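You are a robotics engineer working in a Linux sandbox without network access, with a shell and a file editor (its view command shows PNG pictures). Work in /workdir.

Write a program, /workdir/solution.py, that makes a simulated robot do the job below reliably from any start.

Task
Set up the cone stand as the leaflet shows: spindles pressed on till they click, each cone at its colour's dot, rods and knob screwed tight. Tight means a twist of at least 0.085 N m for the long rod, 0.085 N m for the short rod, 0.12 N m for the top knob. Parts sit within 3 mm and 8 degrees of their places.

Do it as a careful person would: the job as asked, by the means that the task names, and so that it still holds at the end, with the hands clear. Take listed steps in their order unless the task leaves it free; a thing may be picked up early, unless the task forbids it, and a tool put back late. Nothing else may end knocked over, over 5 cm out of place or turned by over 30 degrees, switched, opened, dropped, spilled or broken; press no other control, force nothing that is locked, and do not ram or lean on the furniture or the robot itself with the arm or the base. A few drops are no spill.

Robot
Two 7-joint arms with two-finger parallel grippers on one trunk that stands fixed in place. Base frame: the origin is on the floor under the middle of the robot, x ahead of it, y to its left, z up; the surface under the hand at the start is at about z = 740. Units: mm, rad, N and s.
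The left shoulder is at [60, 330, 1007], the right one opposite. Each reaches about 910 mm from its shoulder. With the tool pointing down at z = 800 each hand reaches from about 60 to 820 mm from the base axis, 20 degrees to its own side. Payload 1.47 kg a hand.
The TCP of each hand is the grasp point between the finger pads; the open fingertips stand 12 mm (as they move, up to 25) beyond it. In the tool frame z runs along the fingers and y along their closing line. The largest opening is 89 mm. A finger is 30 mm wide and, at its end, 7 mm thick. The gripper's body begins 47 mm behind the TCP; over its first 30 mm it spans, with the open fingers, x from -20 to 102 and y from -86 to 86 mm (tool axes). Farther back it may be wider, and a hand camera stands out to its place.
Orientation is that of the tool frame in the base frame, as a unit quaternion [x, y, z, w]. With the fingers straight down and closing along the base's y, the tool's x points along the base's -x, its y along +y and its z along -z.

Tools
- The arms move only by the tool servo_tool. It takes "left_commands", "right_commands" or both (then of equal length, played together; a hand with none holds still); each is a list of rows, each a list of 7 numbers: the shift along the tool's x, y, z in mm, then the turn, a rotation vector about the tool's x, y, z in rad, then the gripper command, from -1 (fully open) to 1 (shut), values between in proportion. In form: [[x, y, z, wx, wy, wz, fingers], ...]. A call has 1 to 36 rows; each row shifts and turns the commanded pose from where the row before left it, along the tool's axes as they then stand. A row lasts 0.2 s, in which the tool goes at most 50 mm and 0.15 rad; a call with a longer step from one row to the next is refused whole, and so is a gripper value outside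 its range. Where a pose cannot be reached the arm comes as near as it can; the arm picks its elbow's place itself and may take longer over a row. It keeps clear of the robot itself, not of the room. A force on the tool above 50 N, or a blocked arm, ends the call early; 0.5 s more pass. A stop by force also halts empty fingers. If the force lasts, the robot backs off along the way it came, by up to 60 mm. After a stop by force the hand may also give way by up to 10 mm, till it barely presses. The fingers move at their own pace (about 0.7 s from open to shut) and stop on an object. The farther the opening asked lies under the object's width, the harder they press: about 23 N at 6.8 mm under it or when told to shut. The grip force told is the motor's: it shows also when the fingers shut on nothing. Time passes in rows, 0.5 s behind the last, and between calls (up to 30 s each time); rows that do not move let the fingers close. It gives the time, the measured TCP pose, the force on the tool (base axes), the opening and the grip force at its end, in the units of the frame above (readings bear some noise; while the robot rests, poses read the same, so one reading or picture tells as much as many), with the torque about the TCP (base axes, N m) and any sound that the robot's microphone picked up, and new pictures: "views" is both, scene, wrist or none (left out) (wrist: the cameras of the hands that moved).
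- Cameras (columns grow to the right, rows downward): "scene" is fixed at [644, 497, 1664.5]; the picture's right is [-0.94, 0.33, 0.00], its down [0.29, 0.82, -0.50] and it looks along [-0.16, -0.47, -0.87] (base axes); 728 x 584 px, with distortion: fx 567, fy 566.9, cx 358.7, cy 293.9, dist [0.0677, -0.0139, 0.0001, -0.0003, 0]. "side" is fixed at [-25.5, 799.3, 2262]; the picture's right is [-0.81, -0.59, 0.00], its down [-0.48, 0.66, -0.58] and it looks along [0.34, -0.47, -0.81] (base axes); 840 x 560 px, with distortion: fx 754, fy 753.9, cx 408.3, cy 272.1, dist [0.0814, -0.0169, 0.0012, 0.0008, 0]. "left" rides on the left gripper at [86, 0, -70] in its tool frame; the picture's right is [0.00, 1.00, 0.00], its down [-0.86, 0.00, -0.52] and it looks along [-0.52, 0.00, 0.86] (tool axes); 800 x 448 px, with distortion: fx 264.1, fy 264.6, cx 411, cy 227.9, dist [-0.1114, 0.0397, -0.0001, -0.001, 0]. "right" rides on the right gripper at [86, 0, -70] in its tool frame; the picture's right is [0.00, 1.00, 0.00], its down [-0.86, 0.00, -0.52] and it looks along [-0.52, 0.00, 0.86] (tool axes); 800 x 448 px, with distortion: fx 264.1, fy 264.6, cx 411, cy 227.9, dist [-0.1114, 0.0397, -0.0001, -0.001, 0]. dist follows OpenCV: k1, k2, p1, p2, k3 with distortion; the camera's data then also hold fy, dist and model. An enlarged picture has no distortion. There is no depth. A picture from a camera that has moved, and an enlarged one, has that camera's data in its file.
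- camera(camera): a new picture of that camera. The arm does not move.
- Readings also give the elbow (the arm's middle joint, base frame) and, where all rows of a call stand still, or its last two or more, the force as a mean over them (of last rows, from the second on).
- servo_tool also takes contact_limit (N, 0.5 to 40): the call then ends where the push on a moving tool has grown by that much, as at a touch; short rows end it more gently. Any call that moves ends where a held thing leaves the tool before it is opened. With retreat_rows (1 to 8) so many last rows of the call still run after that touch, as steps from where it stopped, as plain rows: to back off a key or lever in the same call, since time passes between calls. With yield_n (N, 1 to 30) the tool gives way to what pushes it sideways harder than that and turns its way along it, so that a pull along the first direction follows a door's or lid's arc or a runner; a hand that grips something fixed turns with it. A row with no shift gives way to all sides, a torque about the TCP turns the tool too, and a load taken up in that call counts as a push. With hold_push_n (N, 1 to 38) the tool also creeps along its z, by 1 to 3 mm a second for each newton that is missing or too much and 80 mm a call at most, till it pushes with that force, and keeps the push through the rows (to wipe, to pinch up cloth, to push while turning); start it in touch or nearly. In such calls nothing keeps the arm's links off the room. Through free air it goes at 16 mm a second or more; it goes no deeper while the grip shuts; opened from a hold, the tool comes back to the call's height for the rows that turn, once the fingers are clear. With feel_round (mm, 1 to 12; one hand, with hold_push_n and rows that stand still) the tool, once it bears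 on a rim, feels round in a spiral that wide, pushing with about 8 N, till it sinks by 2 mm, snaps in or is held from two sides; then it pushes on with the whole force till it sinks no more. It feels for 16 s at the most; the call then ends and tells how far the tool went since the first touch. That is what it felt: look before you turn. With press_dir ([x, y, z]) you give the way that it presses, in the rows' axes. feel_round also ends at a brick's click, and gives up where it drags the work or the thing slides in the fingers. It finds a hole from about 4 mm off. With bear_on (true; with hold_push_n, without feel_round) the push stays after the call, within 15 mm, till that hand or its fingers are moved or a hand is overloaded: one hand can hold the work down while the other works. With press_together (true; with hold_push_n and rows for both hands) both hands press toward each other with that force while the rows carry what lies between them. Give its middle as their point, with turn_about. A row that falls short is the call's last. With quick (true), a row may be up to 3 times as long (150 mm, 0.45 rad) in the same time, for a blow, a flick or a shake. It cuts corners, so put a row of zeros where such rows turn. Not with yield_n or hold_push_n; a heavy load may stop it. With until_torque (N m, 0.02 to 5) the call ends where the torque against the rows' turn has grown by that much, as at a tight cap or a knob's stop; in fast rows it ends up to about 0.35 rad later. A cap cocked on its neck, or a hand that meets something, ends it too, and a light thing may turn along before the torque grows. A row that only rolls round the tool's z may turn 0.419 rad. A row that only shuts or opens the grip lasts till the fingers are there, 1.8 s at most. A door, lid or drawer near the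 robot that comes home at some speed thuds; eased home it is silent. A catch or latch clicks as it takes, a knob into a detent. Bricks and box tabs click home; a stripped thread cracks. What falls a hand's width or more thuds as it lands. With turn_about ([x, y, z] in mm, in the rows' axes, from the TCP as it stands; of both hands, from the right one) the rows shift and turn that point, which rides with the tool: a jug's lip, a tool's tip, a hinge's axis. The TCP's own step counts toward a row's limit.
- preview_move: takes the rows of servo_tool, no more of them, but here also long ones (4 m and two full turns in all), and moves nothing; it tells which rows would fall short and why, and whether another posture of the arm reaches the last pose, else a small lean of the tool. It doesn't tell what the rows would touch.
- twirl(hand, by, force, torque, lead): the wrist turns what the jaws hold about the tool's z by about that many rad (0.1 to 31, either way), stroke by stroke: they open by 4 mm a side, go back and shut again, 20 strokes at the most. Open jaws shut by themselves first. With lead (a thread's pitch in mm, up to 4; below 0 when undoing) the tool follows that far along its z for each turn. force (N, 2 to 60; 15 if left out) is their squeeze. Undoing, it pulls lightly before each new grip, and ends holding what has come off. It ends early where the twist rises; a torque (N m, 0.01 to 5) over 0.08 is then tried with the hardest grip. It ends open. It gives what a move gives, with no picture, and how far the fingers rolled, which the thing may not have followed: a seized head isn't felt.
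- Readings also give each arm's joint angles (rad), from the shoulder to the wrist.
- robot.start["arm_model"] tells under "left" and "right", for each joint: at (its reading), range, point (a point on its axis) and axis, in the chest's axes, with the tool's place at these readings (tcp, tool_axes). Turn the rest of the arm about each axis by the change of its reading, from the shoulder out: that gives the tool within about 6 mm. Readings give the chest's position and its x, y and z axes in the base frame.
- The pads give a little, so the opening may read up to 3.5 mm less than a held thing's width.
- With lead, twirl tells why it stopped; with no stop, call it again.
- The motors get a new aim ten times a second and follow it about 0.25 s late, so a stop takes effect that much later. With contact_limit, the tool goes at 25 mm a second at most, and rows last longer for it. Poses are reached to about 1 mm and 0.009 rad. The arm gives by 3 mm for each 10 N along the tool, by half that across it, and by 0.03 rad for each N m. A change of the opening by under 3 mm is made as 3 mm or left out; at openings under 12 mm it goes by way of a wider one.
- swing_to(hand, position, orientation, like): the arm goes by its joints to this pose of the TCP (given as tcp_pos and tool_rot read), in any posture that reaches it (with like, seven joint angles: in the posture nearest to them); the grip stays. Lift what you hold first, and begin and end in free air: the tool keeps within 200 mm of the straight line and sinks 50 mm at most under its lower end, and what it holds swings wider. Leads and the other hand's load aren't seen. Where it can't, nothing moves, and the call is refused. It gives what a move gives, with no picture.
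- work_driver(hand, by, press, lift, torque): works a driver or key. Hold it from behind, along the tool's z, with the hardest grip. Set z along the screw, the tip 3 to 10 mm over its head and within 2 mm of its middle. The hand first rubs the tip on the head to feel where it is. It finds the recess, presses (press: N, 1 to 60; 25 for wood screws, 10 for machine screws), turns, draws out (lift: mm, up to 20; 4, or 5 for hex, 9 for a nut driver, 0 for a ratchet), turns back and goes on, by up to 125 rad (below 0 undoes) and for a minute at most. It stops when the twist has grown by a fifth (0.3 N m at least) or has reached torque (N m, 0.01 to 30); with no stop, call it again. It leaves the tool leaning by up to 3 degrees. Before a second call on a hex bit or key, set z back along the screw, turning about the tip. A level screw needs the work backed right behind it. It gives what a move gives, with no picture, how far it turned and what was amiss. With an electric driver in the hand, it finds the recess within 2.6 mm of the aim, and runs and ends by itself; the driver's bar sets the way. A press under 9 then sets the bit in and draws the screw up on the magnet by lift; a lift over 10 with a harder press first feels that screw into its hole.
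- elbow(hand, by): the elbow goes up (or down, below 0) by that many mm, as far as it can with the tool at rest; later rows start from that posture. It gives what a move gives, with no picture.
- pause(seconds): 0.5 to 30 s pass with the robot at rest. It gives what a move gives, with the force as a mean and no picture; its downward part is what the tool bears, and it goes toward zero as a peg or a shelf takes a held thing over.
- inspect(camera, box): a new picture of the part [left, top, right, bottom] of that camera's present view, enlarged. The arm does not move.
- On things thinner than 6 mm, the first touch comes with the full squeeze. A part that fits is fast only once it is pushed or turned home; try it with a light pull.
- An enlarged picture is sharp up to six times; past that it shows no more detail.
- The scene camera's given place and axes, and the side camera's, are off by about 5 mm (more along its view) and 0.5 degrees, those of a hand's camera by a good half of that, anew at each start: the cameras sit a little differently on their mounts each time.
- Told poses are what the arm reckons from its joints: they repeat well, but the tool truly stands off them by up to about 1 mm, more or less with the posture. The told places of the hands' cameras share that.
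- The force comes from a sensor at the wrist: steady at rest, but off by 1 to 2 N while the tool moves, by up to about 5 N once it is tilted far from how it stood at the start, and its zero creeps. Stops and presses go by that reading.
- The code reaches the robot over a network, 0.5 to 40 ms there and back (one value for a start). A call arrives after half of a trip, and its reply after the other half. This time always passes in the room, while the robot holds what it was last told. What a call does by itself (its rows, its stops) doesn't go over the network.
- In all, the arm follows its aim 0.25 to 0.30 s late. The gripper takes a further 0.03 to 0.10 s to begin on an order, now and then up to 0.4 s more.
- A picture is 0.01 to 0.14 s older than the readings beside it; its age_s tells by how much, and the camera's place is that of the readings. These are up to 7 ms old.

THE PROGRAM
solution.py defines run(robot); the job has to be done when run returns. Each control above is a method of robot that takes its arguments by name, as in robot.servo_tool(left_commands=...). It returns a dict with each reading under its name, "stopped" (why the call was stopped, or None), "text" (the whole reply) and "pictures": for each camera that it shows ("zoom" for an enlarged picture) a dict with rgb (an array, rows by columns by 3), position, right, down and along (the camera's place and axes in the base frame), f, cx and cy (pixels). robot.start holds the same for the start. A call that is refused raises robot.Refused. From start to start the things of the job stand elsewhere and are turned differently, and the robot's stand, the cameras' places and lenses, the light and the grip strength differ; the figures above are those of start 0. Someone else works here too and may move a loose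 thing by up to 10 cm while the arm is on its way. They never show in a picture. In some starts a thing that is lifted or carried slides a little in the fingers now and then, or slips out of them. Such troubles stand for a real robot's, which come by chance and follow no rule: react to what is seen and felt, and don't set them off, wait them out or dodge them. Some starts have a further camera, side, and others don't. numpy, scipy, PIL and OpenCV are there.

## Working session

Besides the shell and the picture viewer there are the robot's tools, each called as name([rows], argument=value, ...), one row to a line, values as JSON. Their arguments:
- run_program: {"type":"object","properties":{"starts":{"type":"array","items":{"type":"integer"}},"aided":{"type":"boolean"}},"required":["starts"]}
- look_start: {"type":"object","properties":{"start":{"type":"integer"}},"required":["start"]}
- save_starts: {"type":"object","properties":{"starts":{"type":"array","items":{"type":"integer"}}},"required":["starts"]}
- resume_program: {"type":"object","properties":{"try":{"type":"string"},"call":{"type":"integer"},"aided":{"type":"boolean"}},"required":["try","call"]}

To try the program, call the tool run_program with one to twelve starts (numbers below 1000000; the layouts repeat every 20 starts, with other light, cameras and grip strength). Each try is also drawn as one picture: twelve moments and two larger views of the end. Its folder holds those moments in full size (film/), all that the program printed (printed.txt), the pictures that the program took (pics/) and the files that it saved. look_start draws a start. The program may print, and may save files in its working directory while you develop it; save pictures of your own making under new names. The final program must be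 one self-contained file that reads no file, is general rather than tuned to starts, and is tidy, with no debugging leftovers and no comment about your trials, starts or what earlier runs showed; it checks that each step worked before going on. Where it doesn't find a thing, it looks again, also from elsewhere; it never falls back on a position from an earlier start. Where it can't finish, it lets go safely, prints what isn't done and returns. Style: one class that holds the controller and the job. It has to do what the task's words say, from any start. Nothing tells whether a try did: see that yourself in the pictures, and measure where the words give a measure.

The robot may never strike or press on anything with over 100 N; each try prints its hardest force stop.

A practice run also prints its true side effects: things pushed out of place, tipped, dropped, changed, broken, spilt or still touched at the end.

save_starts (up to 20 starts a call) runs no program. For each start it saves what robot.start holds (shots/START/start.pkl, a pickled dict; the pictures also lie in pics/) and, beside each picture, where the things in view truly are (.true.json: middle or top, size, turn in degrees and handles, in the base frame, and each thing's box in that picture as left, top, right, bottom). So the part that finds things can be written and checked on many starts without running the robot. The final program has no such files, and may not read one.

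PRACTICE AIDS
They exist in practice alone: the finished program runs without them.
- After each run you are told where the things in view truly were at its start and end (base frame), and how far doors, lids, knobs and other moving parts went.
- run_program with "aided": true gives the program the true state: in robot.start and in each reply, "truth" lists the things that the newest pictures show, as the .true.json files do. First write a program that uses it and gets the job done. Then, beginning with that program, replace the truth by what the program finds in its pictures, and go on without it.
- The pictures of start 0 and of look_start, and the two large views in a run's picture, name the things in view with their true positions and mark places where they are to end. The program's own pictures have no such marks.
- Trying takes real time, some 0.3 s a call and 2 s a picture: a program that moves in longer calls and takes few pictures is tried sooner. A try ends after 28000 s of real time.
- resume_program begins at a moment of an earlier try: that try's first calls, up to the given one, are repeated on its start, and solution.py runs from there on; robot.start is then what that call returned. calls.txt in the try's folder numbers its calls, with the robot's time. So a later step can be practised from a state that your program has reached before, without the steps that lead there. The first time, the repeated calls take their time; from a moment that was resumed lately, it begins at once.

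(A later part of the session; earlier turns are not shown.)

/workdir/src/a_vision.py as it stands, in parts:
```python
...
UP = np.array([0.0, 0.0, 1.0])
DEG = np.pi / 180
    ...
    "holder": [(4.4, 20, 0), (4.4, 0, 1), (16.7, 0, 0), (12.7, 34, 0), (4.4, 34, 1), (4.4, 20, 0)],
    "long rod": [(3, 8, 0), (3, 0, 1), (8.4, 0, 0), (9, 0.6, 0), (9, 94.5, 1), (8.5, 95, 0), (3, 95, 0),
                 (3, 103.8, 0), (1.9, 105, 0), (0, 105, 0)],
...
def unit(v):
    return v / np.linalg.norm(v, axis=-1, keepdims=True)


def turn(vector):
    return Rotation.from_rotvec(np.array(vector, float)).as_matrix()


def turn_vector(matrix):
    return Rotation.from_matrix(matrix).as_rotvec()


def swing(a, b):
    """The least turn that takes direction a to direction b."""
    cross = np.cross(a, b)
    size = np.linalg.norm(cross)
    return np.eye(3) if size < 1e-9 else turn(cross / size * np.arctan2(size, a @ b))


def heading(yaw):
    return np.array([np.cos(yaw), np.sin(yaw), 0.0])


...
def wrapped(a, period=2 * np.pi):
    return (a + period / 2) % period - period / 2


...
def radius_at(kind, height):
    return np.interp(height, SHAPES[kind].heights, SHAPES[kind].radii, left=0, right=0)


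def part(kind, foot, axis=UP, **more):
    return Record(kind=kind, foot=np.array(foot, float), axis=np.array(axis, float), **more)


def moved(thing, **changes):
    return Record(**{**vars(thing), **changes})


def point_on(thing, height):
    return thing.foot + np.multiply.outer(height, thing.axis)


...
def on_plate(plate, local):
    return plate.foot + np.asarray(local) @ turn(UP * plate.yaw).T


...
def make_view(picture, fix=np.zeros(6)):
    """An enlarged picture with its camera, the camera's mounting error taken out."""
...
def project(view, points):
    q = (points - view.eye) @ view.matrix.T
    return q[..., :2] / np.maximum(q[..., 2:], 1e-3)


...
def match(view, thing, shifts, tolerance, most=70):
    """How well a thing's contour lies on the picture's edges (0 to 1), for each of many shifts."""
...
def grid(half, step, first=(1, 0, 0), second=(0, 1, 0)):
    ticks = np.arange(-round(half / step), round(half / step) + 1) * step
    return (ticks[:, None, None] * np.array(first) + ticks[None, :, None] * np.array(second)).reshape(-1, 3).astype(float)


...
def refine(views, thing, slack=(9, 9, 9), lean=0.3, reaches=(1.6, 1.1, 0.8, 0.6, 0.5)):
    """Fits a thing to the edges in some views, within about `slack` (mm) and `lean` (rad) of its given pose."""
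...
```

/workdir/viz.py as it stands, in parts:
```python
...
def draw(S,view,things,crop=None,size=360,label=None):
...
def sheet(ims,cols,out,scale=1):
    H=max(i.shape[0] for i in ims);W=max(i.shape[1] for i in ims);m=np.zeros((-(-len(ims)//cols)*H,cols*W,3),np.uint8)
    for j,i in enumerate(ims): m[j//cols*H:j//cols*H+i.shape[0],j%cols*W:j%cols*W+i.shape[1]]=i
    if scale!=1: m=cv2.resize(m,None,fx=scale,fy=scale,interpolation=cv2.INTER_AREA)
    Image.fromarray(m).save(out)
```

```bash
cd /workdir; cat > src/b_arm.py <<'E'


# ---------------------------------------------------------------- the arms

SIDES = {"left": 1, "right": -1}
OTHER = {"left": "right", "right": "left"}
FULL_OPENING = 88.7
CAMERA_PLACE = np.array([86.0, 0, -70])
CAMERA_AXES = np.array([[0, 1, 0], [-0.8549, 0, -0.5188], [-0.5188, 0, 0.8549]])
ARM_SPAN, WRIST_LENGTH, WRIST_OFFSET = 648.8, 247.0, 76.0


def shoulder(hand):
    return np.array([60.0, 330.0 * SIDES[hand], 1007.0])


def tool_down(yaw, lean=0.0):
    """Fingers down, the camera looking toward `yaw`; a lean swings the fingers that way too."""
    return turn(UP * yaw) @ turn([0, -lean, 0]) @ np.diag([-1.0, 1, -1])


def tip_length(opening):
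    """How far the fingertips stand beyond the TCP."""
    return np.sqrt(55.0 ** 2 - (opening / 2 - 8.15) ** 2) - 29.7


def neutral_frame(hand, position, z):
    """The tool's axes with the last joint about in the middle of its range."""
    out = unit((position - 150 * z - shoulder(hand)) * [1, 1, 0]) + 0.4 * UP
    x = unit(out - (out @ z) * z)
    return np.c_[x, np.cross(z, x), z]


def roll_of(hand, position, axes):
    """About how far the last joint is from its middle; the arm's own side has more room."""
    x = neutral_frame(hand, position, axes[:, 2]).T @ axes[:, 0]
    bias = SIDES[hand] * 15 * DEG
    return wrapped(np.arctan2(x[1], x[0]) - bias) + bias


def spare_reach(hand, position, axes):
    z = axes[:, 2]
    span = position - WRIST_LENGTH * z - shoulder(hand)
    return ARM_SPAN - np.hypot(span @ z, np.linalg.norm(span - (span @ z) * z) - WRIST_OFFSET)


def gripper_boxes(opening):
    """The gripper as boxes (low corner, high corner) in the tool frame."""
    tip, half = tip_length(opening), opening / 2
    boxes = [((-20, -38, -80), (20, 38, -47)), ((-38, -42, -250), (38, 42, -80)), ((-62, -26, -135), (-30, 26, -80))]
    for width, inner, outer, low, high in ((15, 0, 7, 0, 16), (15, 0, 13, 16, 36), (13, 3, 22, 36, 48), (13, 0, 36, 48, 72)):
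        boxes += [((-width, half + inner, tip - high), (width, half + outer, tip - low)),
                  ((-width, -half - outer, tip - high), (width, -half - inner, tip - low))]
    return np.array(boxes + [((30, -8, -135), (72, 8, -78)), ((70, -16, -100), (106, 16, -53))], float)


def box_corners(boxes):
    picks = np.array(np.meshgrid([0, 1], [0, 1], [0, 1])).reshape(3, -1).T
    return boxes[:, picks, np.arange(3)]
E
cat > src/c_base.py <<'E'


class ConeStand:
    """The controller and the job."""

    def __init__(self, robot):
        self.robot = robot
        self.now = dict(robot.start)
        self.lens = {hand: robot.start["pictures"][hand] for hand in SIDES}
        self.fix = {hand: np.zeros(6) for hand in SIDES}
        self.jaws = {hand: -1.0 for hand in SIDES}

    # ------------------------------------------------------------ moving

    def call(self, tool, **arguments):
        reply = getattr(self.robot, tool)(**arguments)
        self.now.update(reply)
        return reply

    def pose(self, hand):
        return np.array(self.now[hand + "_tcp_pos"], float), Rotation.from_quat(self.now[hand + "_tool_rot"]).as_matrix()

    def opening(self, hand):
        return self.now[hand + "_opening"]

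    def force(self, hand):
        return np.array(self.now[hand + "_ft_force"], float)

    def rows_through(self, hand, stops, step):
        """Rows through some poses; the wrist turns the way round that keeps its last joint in range."""
        position, axes = self.pose(hand)
        joint = -SIDES[hand] * self.now[hand + "_joint angles"][6]
        roll = joint + wrapped(roll_of(hand, position, axes) - joint)
        rows = []
        for goal, goal_axes in stops:
            goal_roll = roll_of(hand, goal, goal_axes)
            if abs(wrapped(goal_roll - roll)) < 0.3 and abs(roll + wrapped(goal_roll - roll)) < 3.5:
                goal_roll = roll + wrapped(goal_roll - roll)
            start, z = position, axes[:, 2]
            tilt = turn_vector(swing(z, goal_axes[:, 2]))
            count = max(1, int(np.ceil(np.linalg.norm(goal - start) / step)))
            while True:
                shares = np.arange(1, count + 1) / count
                places = [start + w * (goal - start) for w in shares]
                frames = [neutral_frame(hand, p, turn(w * tilt) @ z) @ turn(UP * (roll + w * (goal_roll - roll)))
                          for p, w in zip(places, shares)]
                turns = [turn_vector(a.T @ b) for a, b in zip([axes] + frames, frames)]
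                excess = np.linalg.norm(turns, axis=1).max() / 0.145
                if excess <= 1:
                    break
                count = int(np.ceil(count * excess))
            for place, frame, rotation in zip(places, frames, turns):
                rows.append([*map(float, axes.T @ (place - position)), *map(float, rotation), self.jaws[hand]])
                position, axes = place, frame
            roll = goal_roll
        return rows

    def still(self, hand, count):
        return [[0.0] * 6 + [self.jaws[hand]] for _ in range(count)]

    def servo(self, hand, rows, **options):
        for first in range(0, len(rows), 36):
            reply = self.call("servo_tool", views="none", **{hand + "_commands": rows[first:first + 36]}, **options)
            if reply["stopped"]:
                break
        return reply

    def move(self, hand, position, axes=None, step=40.0, rest=0, **options):
        axes = self.pose(hand)[1] if axes is None else axes
        rows = self.rows_through(hand, [(np.array(position, float), axes)], step)
        return self.servo(hand, rows + self.still(hand, rest), **options)

    def set_jaws(self, hand, opening):
        self.jaws[hand] = float(np.clip(1 - 2 * opening / FULL_OPENING, -1, 1))

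    def grip(self, hand, opening=0.0):
        self.set_jaws(hand, opening)
        return self.servo(hand, self.still(hand, 1))

    # ------------------------------------------------------------ looking

    def look(self, hand, points, margin=12):
        """An enlarged picture of some points, from where the hand now is."""
        position, axes = self.pose(hand)
        lens = self.lens[hand]
        size = np.array(lens["rgb"].shape[1::-1])
        q = ((np.reshape(points, (-1, 3)) - position) @ axes - CAMERA_PLACE) @ CAMERA_AXES.T
        flat = np.clip(q[:, :2] / np.maximum(q[:, 2:], 1), -1.5, 1.5)
        square = (flat ** 2).sum(axis=1, keepdims=True)
        pixels = flat * (1 + lens["dist"][0] * square + lens["dist"][1] * square ** 2) * lens["f"] + [lens["cx"], lens["cy"]]
        half = size / 2 * np.clip(((np.ptp(pixels, axis=0) + 2 * margin) / size).max(), 1 / 5.5, 1)
        centre = np.clip((pixels.min(axis=0) + pixels.max(axis=0)) / 2, half, size - half)
        box = [float(v) for v in np.r_[centre - half, centre + half]]
        return self.view_of(hand, self.call("inspect", camera=hand, box=box)["pictures"]["zoom"], self.opening(hand))

    def view_of(self, hand, picture, opening):
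        """A hand camera's picture, with the tool's pose and the pixels that its own gripper covers."""
        view = make_view(picture, self.fix[hand])
        view.hand, view.opening = hand, opening
        view.axes = Rotation.from_matrix(np.c_[picture["right"], picture["down"], picture["along"]] @ CAMERA_AXES).as_matrix()
        view.position = picture["position"] - view.axes @ CAMERA_PLACE
        view.blind = np.zeros(view.rgb.shape[:2], np.uint8)
        for corners in box_corners(gripper_boxes(opening)[np.r_[0, 3:11]]):
            pixels = np.clip(project(view, view.position + corners @ view.axes.T), -3e4, 3e4)
            cv2.fillConvexPoly(view.blind, cv2.convexHull(pixels.astype(np.int32)), 1)
        return view
E
cat > mk.sh <<'E'
#!/bin/bash
# usage: mk.sh exp.py  -> solution.py = core + experiment
cd /workdir; cat src/a_vision.py src/b_arm.py src/c_base.py devtail.py $1 > solution.py; python3 -m py_compile solution.py
E
chmod +x mk.sh; cat > devtail.py <<'E'


import pickle,time
np.set_printoptions(precision=2,suppress=True,linewidth=200)
class Dev(ConeStand):
    def __init__(s,robot):
        st=robot.start
        if 'left' not in st.get('pictures',{}) or 'right' not in st['pictures'] or 'dist' not in st['pictures']['left']:
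            st=dict(st); st['pictures']=pickle.load(open('/workdir/shots/1/start.pkl','rb'))['pictures']
        s.robot=robot; s.now=dict(st); s.lens={h:st['pictures'][h] for h in SIDES}; s.n=0; s.log=[]
        s.jaws={h:1.0 if st[h+'_grip_force']>5 else float(np.clip(1-2*st[h+'_opening']/88.7,-1,1)) for h in SIDES}
        X,D=pickle.load(open('/workdir/cal1.pkl','rb')); s.fix={h:X[h]*[1,1,1,.01,.01,.01] for h in X}
        s.plate=part('plate',[503.62,-32.06,753.8],yaw=np.arctan2(D[0,1]-D[3,1],D[0,0]-D[3,0]))
    def call(s,tool,**k):
        t=time.time(); r=super().call(tool,**k); s.n+=1
        if tool not in('inspect','camera'):
            hs=[h for h in SIDES if h+'_commands' in k or k.get('hand')==h]
            for h in hs:
                if tool=='preview_move': print(s.n,'preview',r['text']); continue
                ex=[l for l in r['text'].split('\n') if l and not l.startswith(('left_','right_','clock','chest')) and 'joints allow' not in l]
                print(s.n,tool[:5],h[0],r[h+'_tcp_pos'],'F',r[h+'_ft_force'],'T',r[h+'_ft_torque'],'o',r[h+'_opening'],r[h+'_grip_force'],'t',r['clock'],f'rt {time.time()-t:.1f}',*ex)
        return r
    def look(s,*a,**k):
        v=super().look(*a,**k); s.log.append((v.hand,v.picture,v.opening)); return v
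    def shot(s,cam,P,half=60):
        c=pickle.load(open('/workdir/shots/1/start.pkl','rb'))['pictures'][cam]; u=project(make_view(c),np.array(P,float))
        u=np.clip(u,half,np.array(c['rgb'].shape[1::-1])-half)
        s.call('inspect',camera=cam,box=[float(x) for x in(u[0]-half,u[1]-half*.8,u[0]+half,u[1]+half*.8)])
    def save(s): pickle.dump(s.log,open('log.pkl','wb'))
E
cat > e1.py <<'E'
def run(robot):
    d=Dev(robot)
    sp=part('spindle',[411.25, 221.77, 753.89],unit(np.array([ 0.95,  0.32, -0.085])))
    yaw=np.arctan2(sp.axis[1],sp.axis[0]); R=tool_down(yaw)
    g=point_on(sp,4); g[2]=746+1.5+25
    d.set_jaws('left',32)
    d.move('left',g+UP*60,R)
    print('target',g+UP*60)
    for i in range(4):
        d.move('left',g+UP*60,R); p,Q=d.pose('left'); print('err',p-g-UP*60,turn_vector(Q@R.T)/DEG)
    for i in range(2): d.servo('left',d.still('left',2))
    v=d.look('left',point_on(sp,np.array([-5,63]))); sp=refine([v],sp,slack=(9,9,1),lean=.05); print(sp)
    g=point_on(sp,4); g[2]=746+1.5+25; print(g)
    d.move('left',g+UP*10,R,rest=1)
    d.move('left',g-UP*5,R,step=2,contact_limit=3)
    d.move('left',g,R)
    d.grip('left')
    v=d.look('left',point_on(sp,np.array([-5,63]))); sp=refine([v],sp,slack=(3,3,1),lean=.05); print(sp)
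    foot,axis=v.axes.T@(sp.foot-v.position),v.axes.T@sp.axis; print('in hand',foot,axis)
    d.move('left',g+UP*150,R)
    H=np.array([430,0,930.]); c=np.sqrt(.5)
    z=np.array([0,-c,-c]); x=np.array([0,c,-c]); RL=np.c_[x,np.cross(z,x),z]
    d.move('left',H-RL@foot,RL,rest=2)
    p,Q=d.pose('left'); sp=part('spindle',p+Q@foot,Q@axis)
    z=-sp.axis; y=unit(np.cross(z,[1,0,0])); RR=np.c_[np.cross(y,z),y,z]
    d.set_jaws('right',24)
    d.move('right',point_on(sp,100),RR,rest=2)
    vs=[d.look(h,point_on(sp,np.array([-5,63]))) for h in SIDES]
    for w in ([vs[0]],[vs[1]],vs): print(refine(w,sp,slack=(3,3,3),lean=.05))
    sp=refine(vs,sp,slack=(3,3,3),lean=.05)
    d.shot('scene',H,150)
    d.move('right',point_on(sp,32+25),RR,step=10,rest=2,contact_limit=4)
    d.shot('scene',H,100)
    vs=[d.look(h,point_on(sp,np.array([-5,63]))) for h in SIDES]
    d.grip('right')
    print(d.now['left_ft_force'])
    d.grip('left',36)
    p,Q=d.pose('left'); d.move('left',p-Q[:,2]*40,Q,step=10,rest=2)
    vs=[d.look(h,point_on(sp,np.array([-5,63]))) for h in SIDES]
    for w in ([vs[0]],[vs[1]],vs):
        r=refine(w,sp,slack=(3,3,3),lean=.05); print(r,vs[1].axes.T@(r.foot-vs[1].position),vs[1].axes.T@r.axis)
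    print(d.now['text'],d.now['left_joint angles'],d.now['right_joint angles'])
    d.save()
E
./mk.sh e1.py
```

```text
(no output)
```

run_program(starts=[1], aided=true)

```text
start 1: the program ran to its end; ended at 34 s after 28 calls; force stops 0; side effects: cone spindle2 is still touched; picture: runs/006_start1/film.png
truly, at the start (base frame, mm): cone stand base middle [504.0, -31.0, 752.0], turned -93.0 degrees; cone pad middle [354.0, 370.0, 750.0], turned -90.0 degrees; cone holder middle [446.0, 389.0, 763.0], turned -126.0 degrees; yellow thread cone middle [534.0, -363.0, 793.0], turned -82.0 degrees; cone pad middle [354.0, 292.0, 750.0], turned -90.0 degrees; cone holder middle [598.0, 275.0, 757.0], turned -140.0 degrees; red thread cone middle [514.0, -209.0, 793.0], turned -82.0 degrees; cone pad middle [336.0, 207.0, 750.0], turned 85.0 degrees; cone holder middle [611.0, 187.0, 757.0], turned 45.0 degrees; green thread cone middle [545.0, -441.0, 793.0], turned -82.0 degrees; cone pad middle [354.0, 136.0, 750.0], turned -90.0 degrees; cone holder middle [445.0, 153.0, 763.0], turned 100.0 degrees; blue thread cone middle [524.0, -286.0, 793.0], turned -82.0 degrees; thread guide ring middle [395.0, -413.0, 755.0], turned -82.0 degrees; cone spindle middle [521.0, 375.0, 752.0], turned 1.0 degrees; cone spindle middle [492.0, 322.0, 752.0], turned 109.0 degrees
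truly, at the end (base frame, mm): cone stand base middle [504.0, -31.0, 752.0], turned -93.0 degrees; cone pad middle [354.0, 370.0, 750.0], turned -90.0 degrees; cone holder middle [446.0, 389.0, 763.0], turned -126.0 degrees; yellow thread cone middle [534.0, -363.0, 793.0], turned -82.0 degrees; cone pad middle [354.0, 292.0, 750.0], turned -90.0 degrees; cone holder middle [598.0, 275.0, 757.0], turned -140.0 degrees; red thread cone middle [514.0, -209.0, 793.0], turned -82.0 degrees; cone pad middle [336.0, 207.0, 750.0], turned 85.0 degrees; cone holder middle [611.0, 187.0, 757.0], turned 45.0 degrees; green thread cone middle [545.0, -441.0, 793.0], turned -82.0 degrees; cone pad middle [354.0, 136.0, 750.0], turned -90.0 degrees; cone holder middle [445.0, 153.0, 763.0], turned 100.0 degrees; blue thread cone middle [524.0, -286.0, 793.0], turned -82.0 degrees; thread guide ring middle [395.0, -413.0, 755.0], turned -82.0 degrees; cone spindle middle [521.0, 375.0, 752.0], turned 0.0 degrees; cone spindle middle [492.0, 322.0, 752.0], turned 109.0 degrees
score=0.9552955031394958)
[416.33 222.5  772.5 ]
9 servo l [415.8, 222.0, 783.1] F [0.2, 0.1, 0.2] T [-0.01, 0.03, 0.01] o 31.6 0.1 t 8.1 rt 0.3
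10 servo l [416.1, 221.8, 770.6] F [0.2, 0.5, 0.5] T [-0.04, 0.03, 0.01] o 31.6 0.1 t 10.4 rt 1.9 stopped in row 8 (left hand): the force on the tool changed by as much as was asked; the commanded pose now lies on the row's line, as far along as the tool got
11 servo l [416.9, 222.3, 772.8] F [0.2, 0.0, -0.2] T [0.0, 0.03, 0.01] o 31.6 0.0 t 11.1 rt 1.1
12 servo l [416.7, 222.3, 772.7] F [0.2, 0.2, -0.1] T [-0.02, 0.04, 0.0] o 16.0 28.4 t 12.1 rt 0.8
namespace(kind='spindle', foot=array([413.9 , 220.67, 753.58]), axis=array([ 0.93,  0.37, -0.07]), score=0.8182746767997742)
in hand [ 2.33 -0.15 18.88] [-1.    0.06  0.07]
14 servo l [416.6, 222.3, 923.2] F [0.2, -0.1, 0.2] T [0.01, 0.04, 0.0] o 16.0 28.7 t 13.5 rt 0.8
15 servo l [431.2, 12.1, 943.2] F [-0.1, 0.5, 0.0] T [-0.04, 0.01, 0.01] o 16.0 27.4 t 21.1 rt 4.0
16 servo r [437.7, -74.9, 993.5] F [0.8, -0.5, -0.1] T [0.03, 0.04, 0.08] o 23.7 0.0 t 26.7 rt 3.2
namespace(kind='spindle', foot=array([430.44,   1.51, 928.16]), axis=array([ 0.08, -0.75,  0.65]), score=0.7255939245223999)
namespace(kind='spindle', foot=array([431.03,   0.81, 928.42]), axis=array([ 0.04, -0.75,  0.66]), score=0.676411509513855)
namespace(kind='spindle', foot=array([430.48,   1.12, 928.19]), axis=array([ 0.08, -0.76,  0.64]), score=0.5176404714584351)
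20 servo r [434.7, -42.5, 964.7] F [0.8, -0.1, 0.0] T [-0.02, 0.04, 0.09] o 23.7 0.0 t 29.6 rt 1.3
24 servo r [434.2, -42.1, 965.2] F [-0.3, 1.2, 2.4] T [0.17, 0.06, 0.17] o 7.5 28.0 t 30.7 rt 0.5
[0.9, -1.3, -2.3]
25 servo l [430.8, 11.2, 943.7] F [-0.1, 0.5, -0.1] T [-0.07, 0.0, 0.01] o 36.0 0.1 t 31.7 rt 0.5
26 servo l [430.5, 40.0, 971.4] F [-0.2, 0.2, 0.0] T [-0.03, -0.02, 0.02] o 36.0 0.0 t 33.5 rt 0.8
namespace(kind='spindle', foot=array([431.04,   0.8 , 927.83]), axis=array([ 0.07, -0.78,  0.62]), score=0.5099257230758667) [-0.3  -1.34 57.05] [ 0.01  0.04 -1.  ]
namespace(kind='spindle', foot=array([432.15,  -0.23, 927.48]), axis=array([ 0.04, -0.74,  0.67]), score=0.8952059745788574) [ 0.78 -0.4  56.44] [-0.02 -0.01 -1.  ]
namespace(kind='spindle', foot=array([431.54,   0.01, 927.52]), axis=array([ 0.06, -0.75,  0.66]), score=0.46141287684440613) [ 0.18 -0.59 56.63] [-0.   -0.01 -1.  ]
3.62 times; it has an f, cx and cy of its own [0.394, -0.164, 0.017, 2.381, 1.025, 0.862, 1.307] [1.532, -0.251, -1.117, 2.37, 0.876, 0.789, -0.239]
```

```bash
cd /workdir; cut -c1-260 $(ls -d runs/* | tail -1)/printed.txt
```

```text
1 servo l [414.8, 223.7, 831.9] F [0.1, 0.2, -0.3] T [-0.04, 0.02, 0.0] o 31.6 0.1 t 1.8 rt 0.5
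target [415.03 223.04 832.5 ]
2 servo l [415.1, 222.5, 833.2] F [0.0, 0.0, -0.1] T [0.0, 0.0, 0.0] o 31.6 0.0 t 2.6 rt 0.2
err [ 0.07 -0.54  0.7 ] [-0.21 -0.15 -0.09]
3 servo l [415.3, 222.4, 832.2] F [0.2, 0.0, 0.0] T [0.0, 0.03, 0.0] o 31.6 0.1 t 3.4 rt 0.2
err [ 0.27 -0.64 -0.3 ] [ 0.32  0.17 -0.09]
4 servo l [415.1, 223.5, 832.4] F [0.3, -0.1, 0.4] T [-0.01, 0.04, 0.0] o 31.6 0.1 t 4.2 rt 0.3
err [ 0.07  0.46 -0.1 ] [-0.09 -0.13  0.27]
5 servo l [415.2, 223.7, 832.4] F [0.1, 0.1, 0.1] T [-0.01, 0.01, 0.0] o 31.6 0.1 t 4.9 rt 0.2
err [ 0.17  0.66 -0.1 ] [ 0.34  0.06 -0.09]
6 servo l [415.2, 223.7, 832.4] F [0.2, 0.0, 0.0] T [0.0, 0.03, 0.0] o 31.6 0.1 t 5.9 rt 0.3
7 servo l [415.2, 223.7, 832.4] F [0.2, 0.1, 0.1] T [-0.02, 0.03, 0.0] o 31.6 0.1 t 6.9 rt 0.5
namespace(kind='spindle', foot=array([412.62, 221.05, 754.07]), axis=array([ 0.93,  0.36, -0.08]), score=0.9552955031394958)
[416.33 222.5  772.5 ]
9 servo l [415.8, 222.0, 783.1] F [0.2, 0.1, 0.2] T [-0.01, 0.03, 0.01] o 31.6 0.1 t 8.1 rt 0.3
10 servo l [416.1, 221.8, 770.6] F [0.2, 0.5, 0.5] T [-0.04, 0.03, 0.01] o 31.6 0.1 t 10.4 rt 1.9 stopped in row 8 (left hand): the force on the tool changed by as much as was asked; the commanded pose now lies on the row's line, as far along as the tool got
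11 servo l [416.9, 222.3, 772.8] F [0.2, 0.0, -0.2] T [0.0, 0.03, 0.01] o 31.6 0.0 t 11.1 rt 1.1
12 servo l [416.7, 222.3, 772.7] F [0.2, 0.2, -0.1] T [-0.02, 0.04, 0.0] o 16.0 28.4 t 12.1 rt 0.8
namespace(kind='spindle', foot=array([413.9 , 220.67, 753.58]), axis=array([ 0.93,  0.37, -0.07]), score=0.8182746767997742)
in hand [ 2.33 -0.15 18.88] [-1.    0.06  0.07]
14 servo l [416.6, 222.3, 923.2] F [0.2, -0.1, 0.2] T [0.01, 0.04, 0.0] o 16.0 28.7 t 13.5 rt 0.8
15 servo l [431.2, 12.1, 943.2] F [-0.1, 0.5, 0.0] T [-0.04, 0.01, 0.01] o 16.0 27.4 t 21.1 rt 4.0
16 servo r [437.7, -74.9, 993.5] F [0.8, -0.5, -0.1] T [0.03, 0.04, 0.08] o 23.7 0.0 t 26.7 rt 3.2
namespace(kind='spindle', foot=array([430.44,   1.51, 928.16]), axis=array([ 0.08, -0.75,  0.65]), score=0.7255939245223999)
namespace(kind='spindle', foot=array([431.03,   0.81, 928.42]), axis=array([ 0.04, -0.75,  0.66]), score=0.676411509513855)
namespace(kind='spindle', foot=array([430.48,   1.12, 928.19]), axis=array([ 0.08, -0.76,  0.64]), score=0.5176404714584351)
20 servo r [434.7, -42.5, 964.7] F [0.8, -0.1, 0.0] T [-0.02, 0.04, 0.09] o 23.7 0.0 t 29.6 rt 1.3
24 servo r [434.2, -42.1, 965.2] F [-0.3, 1.2, 2.4] T [0.17, 0.06, 0.17] o 7.5 28.0 t 30.7 rt 0.5
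[0.9, -1.3, -2.3]
25 servo l [430.8, 11.2, 943.7] F [-0.1, 0.5, -0.1] T [-0.07, 0.0, 0.01] o 36.0 0.1 t 31.7 rt 0.5
26 servo l [430.5, 40.0, 971.4] F [-0.2, 0.2, 0.0] T [-0.03, -0.02, 0.02] o 36.0 0.0 t 33.5 rt 0.8
namespace(kind='spindle', foot=array([431.04,   0.8 , 927.83]), axis=array([ 0.07, -0.78,  0.62]), score=0.5099257230758667) [-0.3  -1.34 57.05] [ 0.01  0.04 -1.  ]
namespace(kind='spindle', foot=array([432.15,  -0.23, 927.48]), axis=array([ 0.04, -0.74,  0.67]), score=0.8952059745788574) [ 0.78 -0.4  56.44] [-0.02 -0.01 -1.  ]
namespace(kind='spindle', foot=array([431.54,   0.01, 927.52]), axis=array([ 0.06, -0.75,  0.66]), score=0.46141287684440613) [ 0.18 -0.59 56.63] [-0.   -0.01 -1.  ]
3.62 times; it has an f, cx and cy of its own [0.394, -0.164, 0.017, 2.381, 1.025, 0.862, 1.307] [1.532, -0.251, -1.117, 2.37, 0.876, 0.789, -0.239]
```

```bash
cd /workdir; cat > t3.py <<'E'
import sys,pickle,time
sys.path.insert(0,'.')
import solution as S
from solution import *
from viz import *
X,D=pickle.load(open('cal1.pkl','rb'))
d=Record(fix={h:X[h]*[1,1,1,.01,.01,.01] for h in X})
vs=[ConeStand.view_of(d,*e) for e in pickle.load(open('runs/006_start1/log.pkl','rb'))]
ps=[([412.62, 221.05, 754.07],[ 0.93,  0.36, -0.08]),([413.9 , 220.67, 753.58],[ 0.93,  0.37, -0.07])]+[([430.48,   1.12, 928.19],[ 0.08, -0.76,  0.64])]*4+[([431.04,   0.8 , 927.83],[ 0.07, -0.78,  0.62]),([432.15,  -0.23, 927.48],[ 0.04, -0.74,  0.67])]
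ims=[]
for v,(f,a) in zip(vs,ps):
    r=refine([v],part('spindle',f,unit(np.array(a))),slack=(3,3,3),lean=.05);ims.append(draw(S,v,[r],1.3,450,label=f'{r.score:.2f}'))
sheet(ims,4,'pics/a.png')
E
OMP_NUM_THREADS=1 python3 t3.py
```

```text
(no output)
```

View /workdir/pics/a.png

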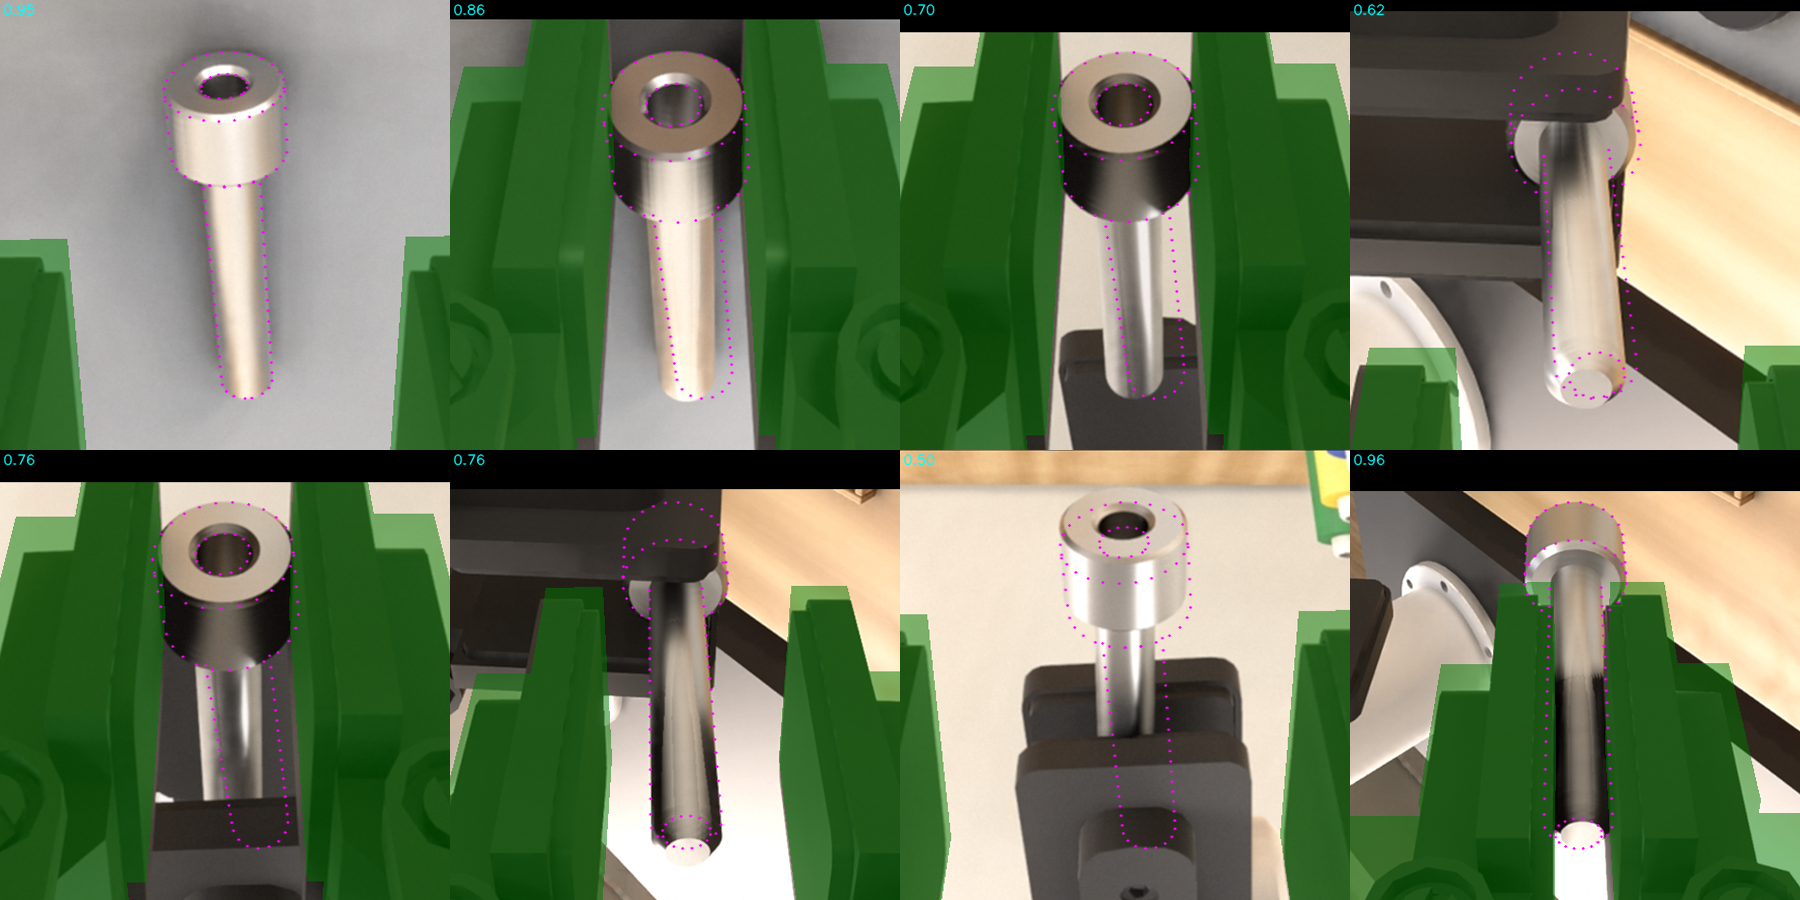

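```bash
cd /workdir; cat > e1.py <<'E'
def run(robot):
    d=Dev(robot)
    p,Q=d.pose('left'); d.move('left',p-Q[:,2]*60,Q)
    d.move('left',[350,350,1000],tool_down(90*DEG),rest=1)
    for i in range(8): d.servo('left',[[0,.25,0,0,0,0,d.jaws['left']]])
    for i in range(6): d.servo('left',[[0,-.25,0,0,0,0,d.jaws['left']]])
    for i in range(3):
        d.servo('left',[[20,20,20,0,0,0,d.jaws['left']]]);d.servo('left',[[-20,-20,-20,0,0,0,d.jaws['left']]])
    stud=on_plate(d.plate,CORNERS[2]*STUD_OFFSET)
    R=tool_down(-45*DEG); foot=np.array([.6,0,56.5])
    d.move('right',stud+UP*40-R@foot,R,rest=1)
    v=d.look('right',[stud,stud+UP*100])
    d.move('right',stud+UP*11-R@foot,R,rest=1,step=10)
    v=d.look('right',[stud,stud+UP*60])
    d.move('right',stud-UP*1-R@foot,R,step=1,contact_limit=4)
    d.shot('scene',stud+UP*20)
    d.servo('right',d.still('right',8),hold_push_n=20)
    d.servo('right',d.still('right',8),hold_push_n=30)
    v=d.look('right',[stud,stud+UP*60])
    d.shot('scene',stud+UP*20)
    d.save()
E
./mk.sh e1.py
```

```text
(no output)
```

resume_program(try="006_start1", call=28, aided=true)

```text
start 1: the program ran to its end; ended at 68 s after 32 calls; force stops 0; side effects: cone spindle2 is still touched; picture: runs/007_start1/film.png
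truly, at the start (base frame, mm): cone stand base middle [504.0, -31.0, 752.0], turned -93.0 degrees; cone pad middle [354.0, 370.0, 750.0], turned -90.0 degrees; cone holder middle [446.0, 389.0, 763.0], turned -126.0 degrees; yellow thread cone middle [534.0, -363.0, 793.0], turned -82.0 degrees; cone pad middle [354.0, 292.0, 750.0], turned -90.0 degrees; cone holder middle [598.0, 275.0, 757.0], turned -140.0 degrees; red thread cone middle [514.0, -209.0, 793.0], turned -82.0 degrees; cone pad middle [336.0, 207.0, 750.0], turned 85.0 degrees; cone holder middle [611.0, 187.0, 757.0], turned 45.0 degrees; green thread cone middle [545.0, -441.0, 793.0], turned -82.0 degrees; cone pad middle [354.0, 136.0, 750.0], turned -90.0 degrees; cone holder middle [445.0, 153.0, 763.0], turned 100.0 degrees; blue thread cone middle [524.0, -286.0, 793.0], turned -82.0 degrees; thread guide ring middle [395.0, -413.0, 755.0], turned -82.0 degrees; cone spindle middle [521.0, 375.0, 752.0], turned 1.0 degrees; cone spindle middle [492.0, 322.0, 752.0], turned 109.0 degrees
truly, at the end (base frame, mm): cone stand base middle [504.0, -31.0, 752.0], turned -93.0 degrees; cone pad middle [354.0, 370.0, 750.0], turned -90.0 degrees; cone holder middle [446.0, 389.0, 763.0], turned -126.0 degrees; yellow thread cone middle [534.0, -363.0, 793.0], turned -82.0 degrees; cone pad middle [354.0, 292.0, 750.0], turned -90.0 degrees; cone holder middle [598.0, 275.0, 757.0], turned -140.0 degrees; red thread cone middle [514.0, -209.0, 793.0], turned -82.0 degrees; cone pad middle [336.0, 207.0, 750.0], turned 85.0 degrees; cone holder middle [611.0, 187.0, 757.0], turned 45.0 degrees; green thread cone middle [545.0, -441.0, 793.0], turned -82.0 degrees; cone pad middle [354.0,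 136.0, 750.0], turned -90.0 degrees; cone holder middle [445.0, 153.0, 763.0], turned 100.0 degrees; blue thread cone middle [524.0, -286.0, 793.0], turned -82.0 degrees; thread guide ring middle [395.0, -413.0, 755.0], turned -82.0 degrees; cone spindle middle [521.0, 375.0, 752.0], turned 0.0 degrees; cone spindle middle [492.0, 322.0, 752.0], turned 109.0 degrees
.1, 350.2, 1000.1] F [0.2, 0.0, -0.1] T [-0.01, 0.04, 0.0] o 36.0 0.1 t 41.9 rt 0.3
5 servo l [349.1, 350.2, 1000.1] F [0.2, 0.1, 0.0] T [-0.01, 0.02, 0.0] o 36.0 0.1 t 42.6 rt 0.3
6 servo l [349.1, 350.2, 1000.1] F [0.1, 0.1, -0.1] T [-0.01, 0.01, 0.0] o 36.0 0.0 t 43.4 rt 0.3
7 servo l [349.1, 350.2, 1000.1] F [0.3, 0.0, -0.1] T [0.0, 0.04, 0.0] o 36.0 0.0 t 44.2 rt 0.3
8 servo l [349.1, 350.2, 1000.1] F [0.2, 0.1, -0.2] T [-0.01, 0.02, 0.0] o 36.0 0.1 t 45.0 rt 0.3
9 servo l [348.3, 349.8, 1000.1] F [0.1, 0.2, 0.1] T [-0.03, 0.02, 0.0] o 36.0 0.0 t 45.7 rt 0.3
10 servo l [348.3, 349.9, 1000.2] F [0.3, 0.2, -0.1] T [-0.02, 0.05, 0.0] o 36.0 0.1 t 46.5 rt 0.6
11 servo l [348.3, 349.9, 1000.1] F [0.2, 0.2, 0.0] T [-0.03, 0.04, 0.0] o 36.0 0.0 t 47.3 rt 0.3
12 servo l [348.3, 349.9, 1000.1] F [0.2, 0.2, 0.0] T [-0.03, 0.03, 0.0] o 36.0 0.1 t 48.0 rt 0.3
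13 servo l [348.3, 349.9, 1000.1] F [0.3, 0.2, 0.0] T [-0.03, 0.04, -0.01] o 36.0 0.1 t 48.8 rt 0.3
14 servo l [349.3, 350.1, 1000.0] F [0.1, 0.0, 0.0] T [0.0, 0.03, 0.0] o 36.0 0.0 t 49.6 rt 0.3
15 servo l [349.3, 350.1, 999.9] F [0.2, 0.0, 0.0] T [0.0, 0.03, 0.0] o 36.0 0.1 t 50.4 rt 0.3
16 servo l [349.3, 350.1, 999.9] F [0.1, 0.0, 0.0] T [0.0, 0.02, 0.0] o 36.0 0.0 t 51.1 rt 0.3
17 servo l [329.7, 330.2, 979.9] F [0.1, 0.0, 0.2] T [0.0, 0.02, 0.0] o 36.0 0.0 t 51.9 rt 0.6
18 servo l [349.3, 350.3, 999.1] F [0.1, 0.1, 0.0] T [-0.01, 0.02, 0.0] o 36.0 0.0 t 52.7 rt 0.4
19 servo l [329.4, 329.9, 979.8] F [0.1, 0.2, 0.0] T [-0.03, 0.03, 0.0] o 36.0 0.0 t 53.5 rt 0.4
20 servo l [349.5, 350.6, 1000.4] F [0.0, 0.2, 0.1] T [-0.02, 0.0, 0.0] o 36.0 0.0 t 54.2 rt 0.3
21 servo l [329.3, 330.4, 980.5] F [0.1, 0.2, 0.0] T [-0.03, 0.02, 0.0] o 36.0 0.0 t 55.0 rt 0.3
22 servo l [349.6, 350.3, 1000.0] F [0.5, 0.3, 0.4] T [-0.04, 0.06, 0.0] o 36.0 0.0 t 55.8 rt 0.3
23 servo r [452.7, -78.2, 850.7] F [0.3, 0.3, 0.0] T [-0.04, 0.04, 0.0] o 7.5 28.0 t 60.2 rt 2.1
25 servo r [451.5, -78.7, 820.6] F [0.4, 0.1, -0.3] T [-0.02, 0.06, 0.0] o 7.5 27.7 t 61.6 rt 0.6
27 servo r [453.0, -78.8, 818.8] F [1.3, 0.2, 0.5] T [-0.02, 0.12, 0.0] o 7.5 28.0 t 63.1 rt 0.7 stopped in row 5 (right hand): the force on the tool changed by as much as was asked; the commanded pose now lies on the row's line, as far along as the tool got
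29 servo r [453.3, -78.1, 807.6] F [-4.5, -1.3, 16.7] T [-0.14, 0.19, 0.0] o 7.5 28.4 t 65.3 rt 1.3 heard: snap
30 servo r [453.5, -78.4, 791.0] F [-9.7, -5.7, 31.0] T [-0.21, 0.33, -0.01] o 7.5 27.9 t 67.5 rt 1.5
```

```bash
cd /workdir; cut -c1-70 $(ls -d runs/* | tail -1)/printed.txt | head -24
```

```text
1 servo l [430.6, 82.3, 1014.4] F [-0.2, 0.4, 0.0] T [-0.04, -0.01, 0.
2 servo l [350.1, 350.7, 1000.0] F [0.2, 0.0, 0.2] T [-0.01, 0.02, 0.0
3 servo l [349.1, 350.2, 1000.0] F [0.2, 0.1, -0.1] T [-0.01, 0.03, 0.
4 servo l [349.1, 350.2, 1000.1] F [0.2, 0.0, -0.1] T [-0.01, 0.04, 0.
5 servo l [349.1, 350.2, 1000.1] F [0.2, 0.1, 0.0] T [-0.01, 0.02, 0.0
6 servo l [349.1, 350.2, 1000.1] F [0.1, 0.1, -0.1] T [-0.01, 0.01, 0.
7 servo l [349.1, 350.2, 1000.1] F [0.3, 0.0, -0.1] T [0.0, 0.04, 0.0]
8 servo l [349.1, 350.2, 1000.1] F [0.2, 0.1, -0.2] T [-0.01, 0.02, 0.
9 servo l [348.3, 349.8, 1000.1] F [0.1, 0.2, 0.1] T [-0.03, 0.02, 0.0
10 servo l [348.3, 349.9, 1000.2] F [0.3, 0.2, -0.1] T [-0.02, 0.05, 0
11 servo l [348.3, 349.9, 1000.1] F [0.2, 0.2, 0.0] T [-0.03, 0.04, 0.
12 servo l [348.3, 349.9, 1000.1] F [0.2, 0.2, 0.0] T [-0.03, 0.03, 0.
13 servo l [348.3, 349.9, 1000.1] F [0.3, 0.2, 0.0] T [-0.03, 0.04, -0
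14 servo l [349.3, 350.1, 1000.0] F [0.1, 0.0, 0.0] T [0.0, 0.03, 0.0]
15 servo l [349.3, 350.1, 999.9] F [0.2, 0.0, 0.0] T [0.0, 0.03, 0.0] 
16 servo l [349.3, 350.1, 999.9] F [0.1, 0.0, 0.0] T [0.0, 0.02, 0.0] 
17 servo l [329.7, 330.2, 979.9] F [0.1, 0.0, 0.2] T [0.0, 0.02, 0.0] 
18 servo l [349.3, 350.3, 999.1] F [0.1, 0.1, 0.0] T [-0.01, 0.02, 0.0
19 servo l [329.4, 329.9, 979.8] F [0.1, 0.2, 0.0] T [-0.03, 0.03, 0.0
20 servo l [349.5, 350.6, 1000.4] F [0.0, 0.2, 0.1] T [-0.02, 0.0, 0.0
21 servo l [329.3, 330.4, 980.5] F [0.1, 0.2, 0.0] T [-0.03, 0.02, 0.0
22 servo l [349.6, 350.3, 1000.0] F [0.5, 0.3, 0.4] T [-0.04, 0.06, 0.
23 servo r [452.7, -78.2, 850.7] F [0.3, 0.3, 0.0] T [-0.04, 0.04, 0.0
25 servo r [451.5, -78.7, 820.6] F [0.4, 0.1, -0.3] T [-0.02, 0.06, 0.
```

```bash
cd /workdir; tail -5 runs/007_start1/calls.txt; python3 - <<'E'
s=open('src/c_base.py').read()
s=s.replace("""        position, axes = self.pose(hand)
        joint = -SIDES""","""        position, axes = self.aim[hand]
        joint = -SIDES""")
s=s.replace("""        self.jaws = {hand: -1.0 for hand in SIDES}
""","""        self.jaws = {hand: -1.0 for hand in SIDES}
        self.aim = {hand: self.pose(hand) for hand in SIDES}
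""")
s=s.replace("""            reply = self.call("servo_tool", views="none", **{hand + "_commands": rows[first:first + 36]}, **options)
            if reply["stopped"]:
                break
        return reply
""","""            batch = rows[first:first + 36]
            reply = self.call("servo_tool", views="none", **{hand + "_commands": batch}, **options)
            self.follow_aim(hand, batch, bool(reply["stopped"]) or "hold_push_n" in options)
            if reply["stopped"]:
                break
        return reply

    def follow_aim(self, hand, rows, broken_off):
        \"\"\"Keeps track of the commanded pose, which the tool only follows to within its joints' play.\"\"\"
        position, axes = self.aim[hand]
        path = [(position, axes)]
        for row in rows:
            position, axes = position + axes @ row[:3], axes @ turn(row[3:6])
            path.append((position, axes))
        told, told_axes = self.pose(hand)
        if broken_off:
            position, axes = min(path, key=lambda p: np.linalg.norm(p[0] - told) + 200 * np.linalg.norm(p[1] - told_axes))
            way = path[-1][0] - path[0][0]
            way = unit(way) if np.linalg.norm(way) > 0.1 else axes[:, 2]
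            position = position + way * (way @ (told - position))
        off, off_turn = told - position, turn_vector(told_axes @ axes.T)
        share = 0.3 if np.linalg.norm(path[-1][0] - path[0][0]) > 25 else 0.0
        self.aim[hand] = (position + off * (1 if np.linalg.norm(off) > 3 else share),
                          turn(off_turn * (1 if np.linalg.norm(off_turn) > 0.02 else share / 3)) @ axes)
""")
s=s.replace("axes = self.pose(hand)[1] if axes is None","axes = self.aim[hand][1] if axes is None")
open('src/c_base.py','w').write(s)
s=open('devtail.py').read()
s=s.replace("        X,D=pickle","        s.aim={h:s.pose(h) for h in SIDES}\n        X,D=pickle")
s+='''    def pick(s,h,th,yaw,gh,o,hover=50):
        R=tool_down(yaw); L=SHAPES[th.kind].length; w=2*radius_at(th.kind,gh+1); s.set_jaws(h,o)
        g=point_on(th,gh+tip_length(w)); s.move(h,point_on(th,L+hover+25)-heading(yaw)*10,R,rest=1)
        r=max(SHAPES[th.kind].radius,10); box=np.array([point_on(th,z)+c*r for z in(0,L) for c in CORNERS])
        v=s.look(h,box); G=grid(6,.5); th=moved(th,foot=th.foot+G[match(v,th,G,.5).argmax()]); th=refine([v],th,slack=(5,5,.5),lean=.003); print('found',th)
        g=point_on(th,gh+tip_length(w)); s.move(h,point_on(th,L+30),R); s.move(h,g,R,step=10); s.grip(h)
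        p,Q=s.pose(h); print('expected in hand',Q.T@(th.foot-p)); s.held=moved(th,foot=Q.T@(th.foot-p)*[1,0,1],axis=-UP)
    def inhand(s,h):
        p,Q=s.pose(h); th=moved(s.held,foot=p+Q@s.held.foot,axis=Q@s.held.axis); L=SHAPES[th.kind].length; r=max(SHAPES[th.kind].radius,10)
        v=s.look(h,np.array([point_on(th,z)+c*r for z in(0,L) for c in CORNERS]))
        G=grid(4,.4,Q[:,0],Q[:,2]); th=moved(th,foot=th.foot+G[match(v,th,G,.4).argmax()]); th=refine([v],th,slack=(3,3,3),lean=.05)
        print('in hand',v.axes.T@(th.foot-v.position),v.axes.T@th.axis*57.3,th.score)
    def put(s,h,P,yaw,start,end,limit=4):
        R=tool_down(yaw); s.move(h,P+UP*(start+20)-R@s.held.foot,R); s.inhand(h)
        s.move(h,P+UP*start-R@s.held.foot,R,step=10); r=s.move(h,P+UP*end-R@s.held.foot,R,step=3,contact_limit=limit)
        p,Q=s.pose(h); print('foot at',p+Q@s.held.foot-P)
    def up(s,h,z): p=s.aim[h][0].copy(); p[2]=z; s.move(h,p)
'''
open('devtail.py','w').write(s)
E
cat > e1.py <<'E'
def run(robot):
    d=Dev(robot); stud=on_plate(d.plate,CORNERS[2]*STUD_OFFSET)
    d.grip('right',30); d.up('right',920); d.move('right',[330,-350,1000],tool_down(-60*DEG))
    d.pick('left',part('pad',[354,291,746]),90*DEG,1.5,68); d.up('left',860)
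    d.put('left',stud,90*DEG,62,-2); d.grip('left',64); d.up('left',900); d.shot('scene',stud+UP*20)
    d.pick('left',part('holder',[445,153,746]),90*DEG,16,46); d.up('left',880)
    d.put('left',stud,90*DEG,62,5); d.grip('left',44); d.up('left',900); d.shot('scene',stud+UP*20)
    d.move('left',[330,350,1000],tool_down(60*DEG))
    d.pick('right',part('long rod',[409,-226.5,746]),0*DEG,70,36); d.up('right',920)
    c=d.plate.foot
    d.put('right',c,-200*DEG,13,-1); d.shot('scene',c+UP*40)
    d.save()
E
./mk.sh e1.py
```

```text
56 63.1 s inspect
57 65.3 s servo_tool
58 67.5 s servo_tool
59 67.5 s inspect
60 67.6 s inspect
```

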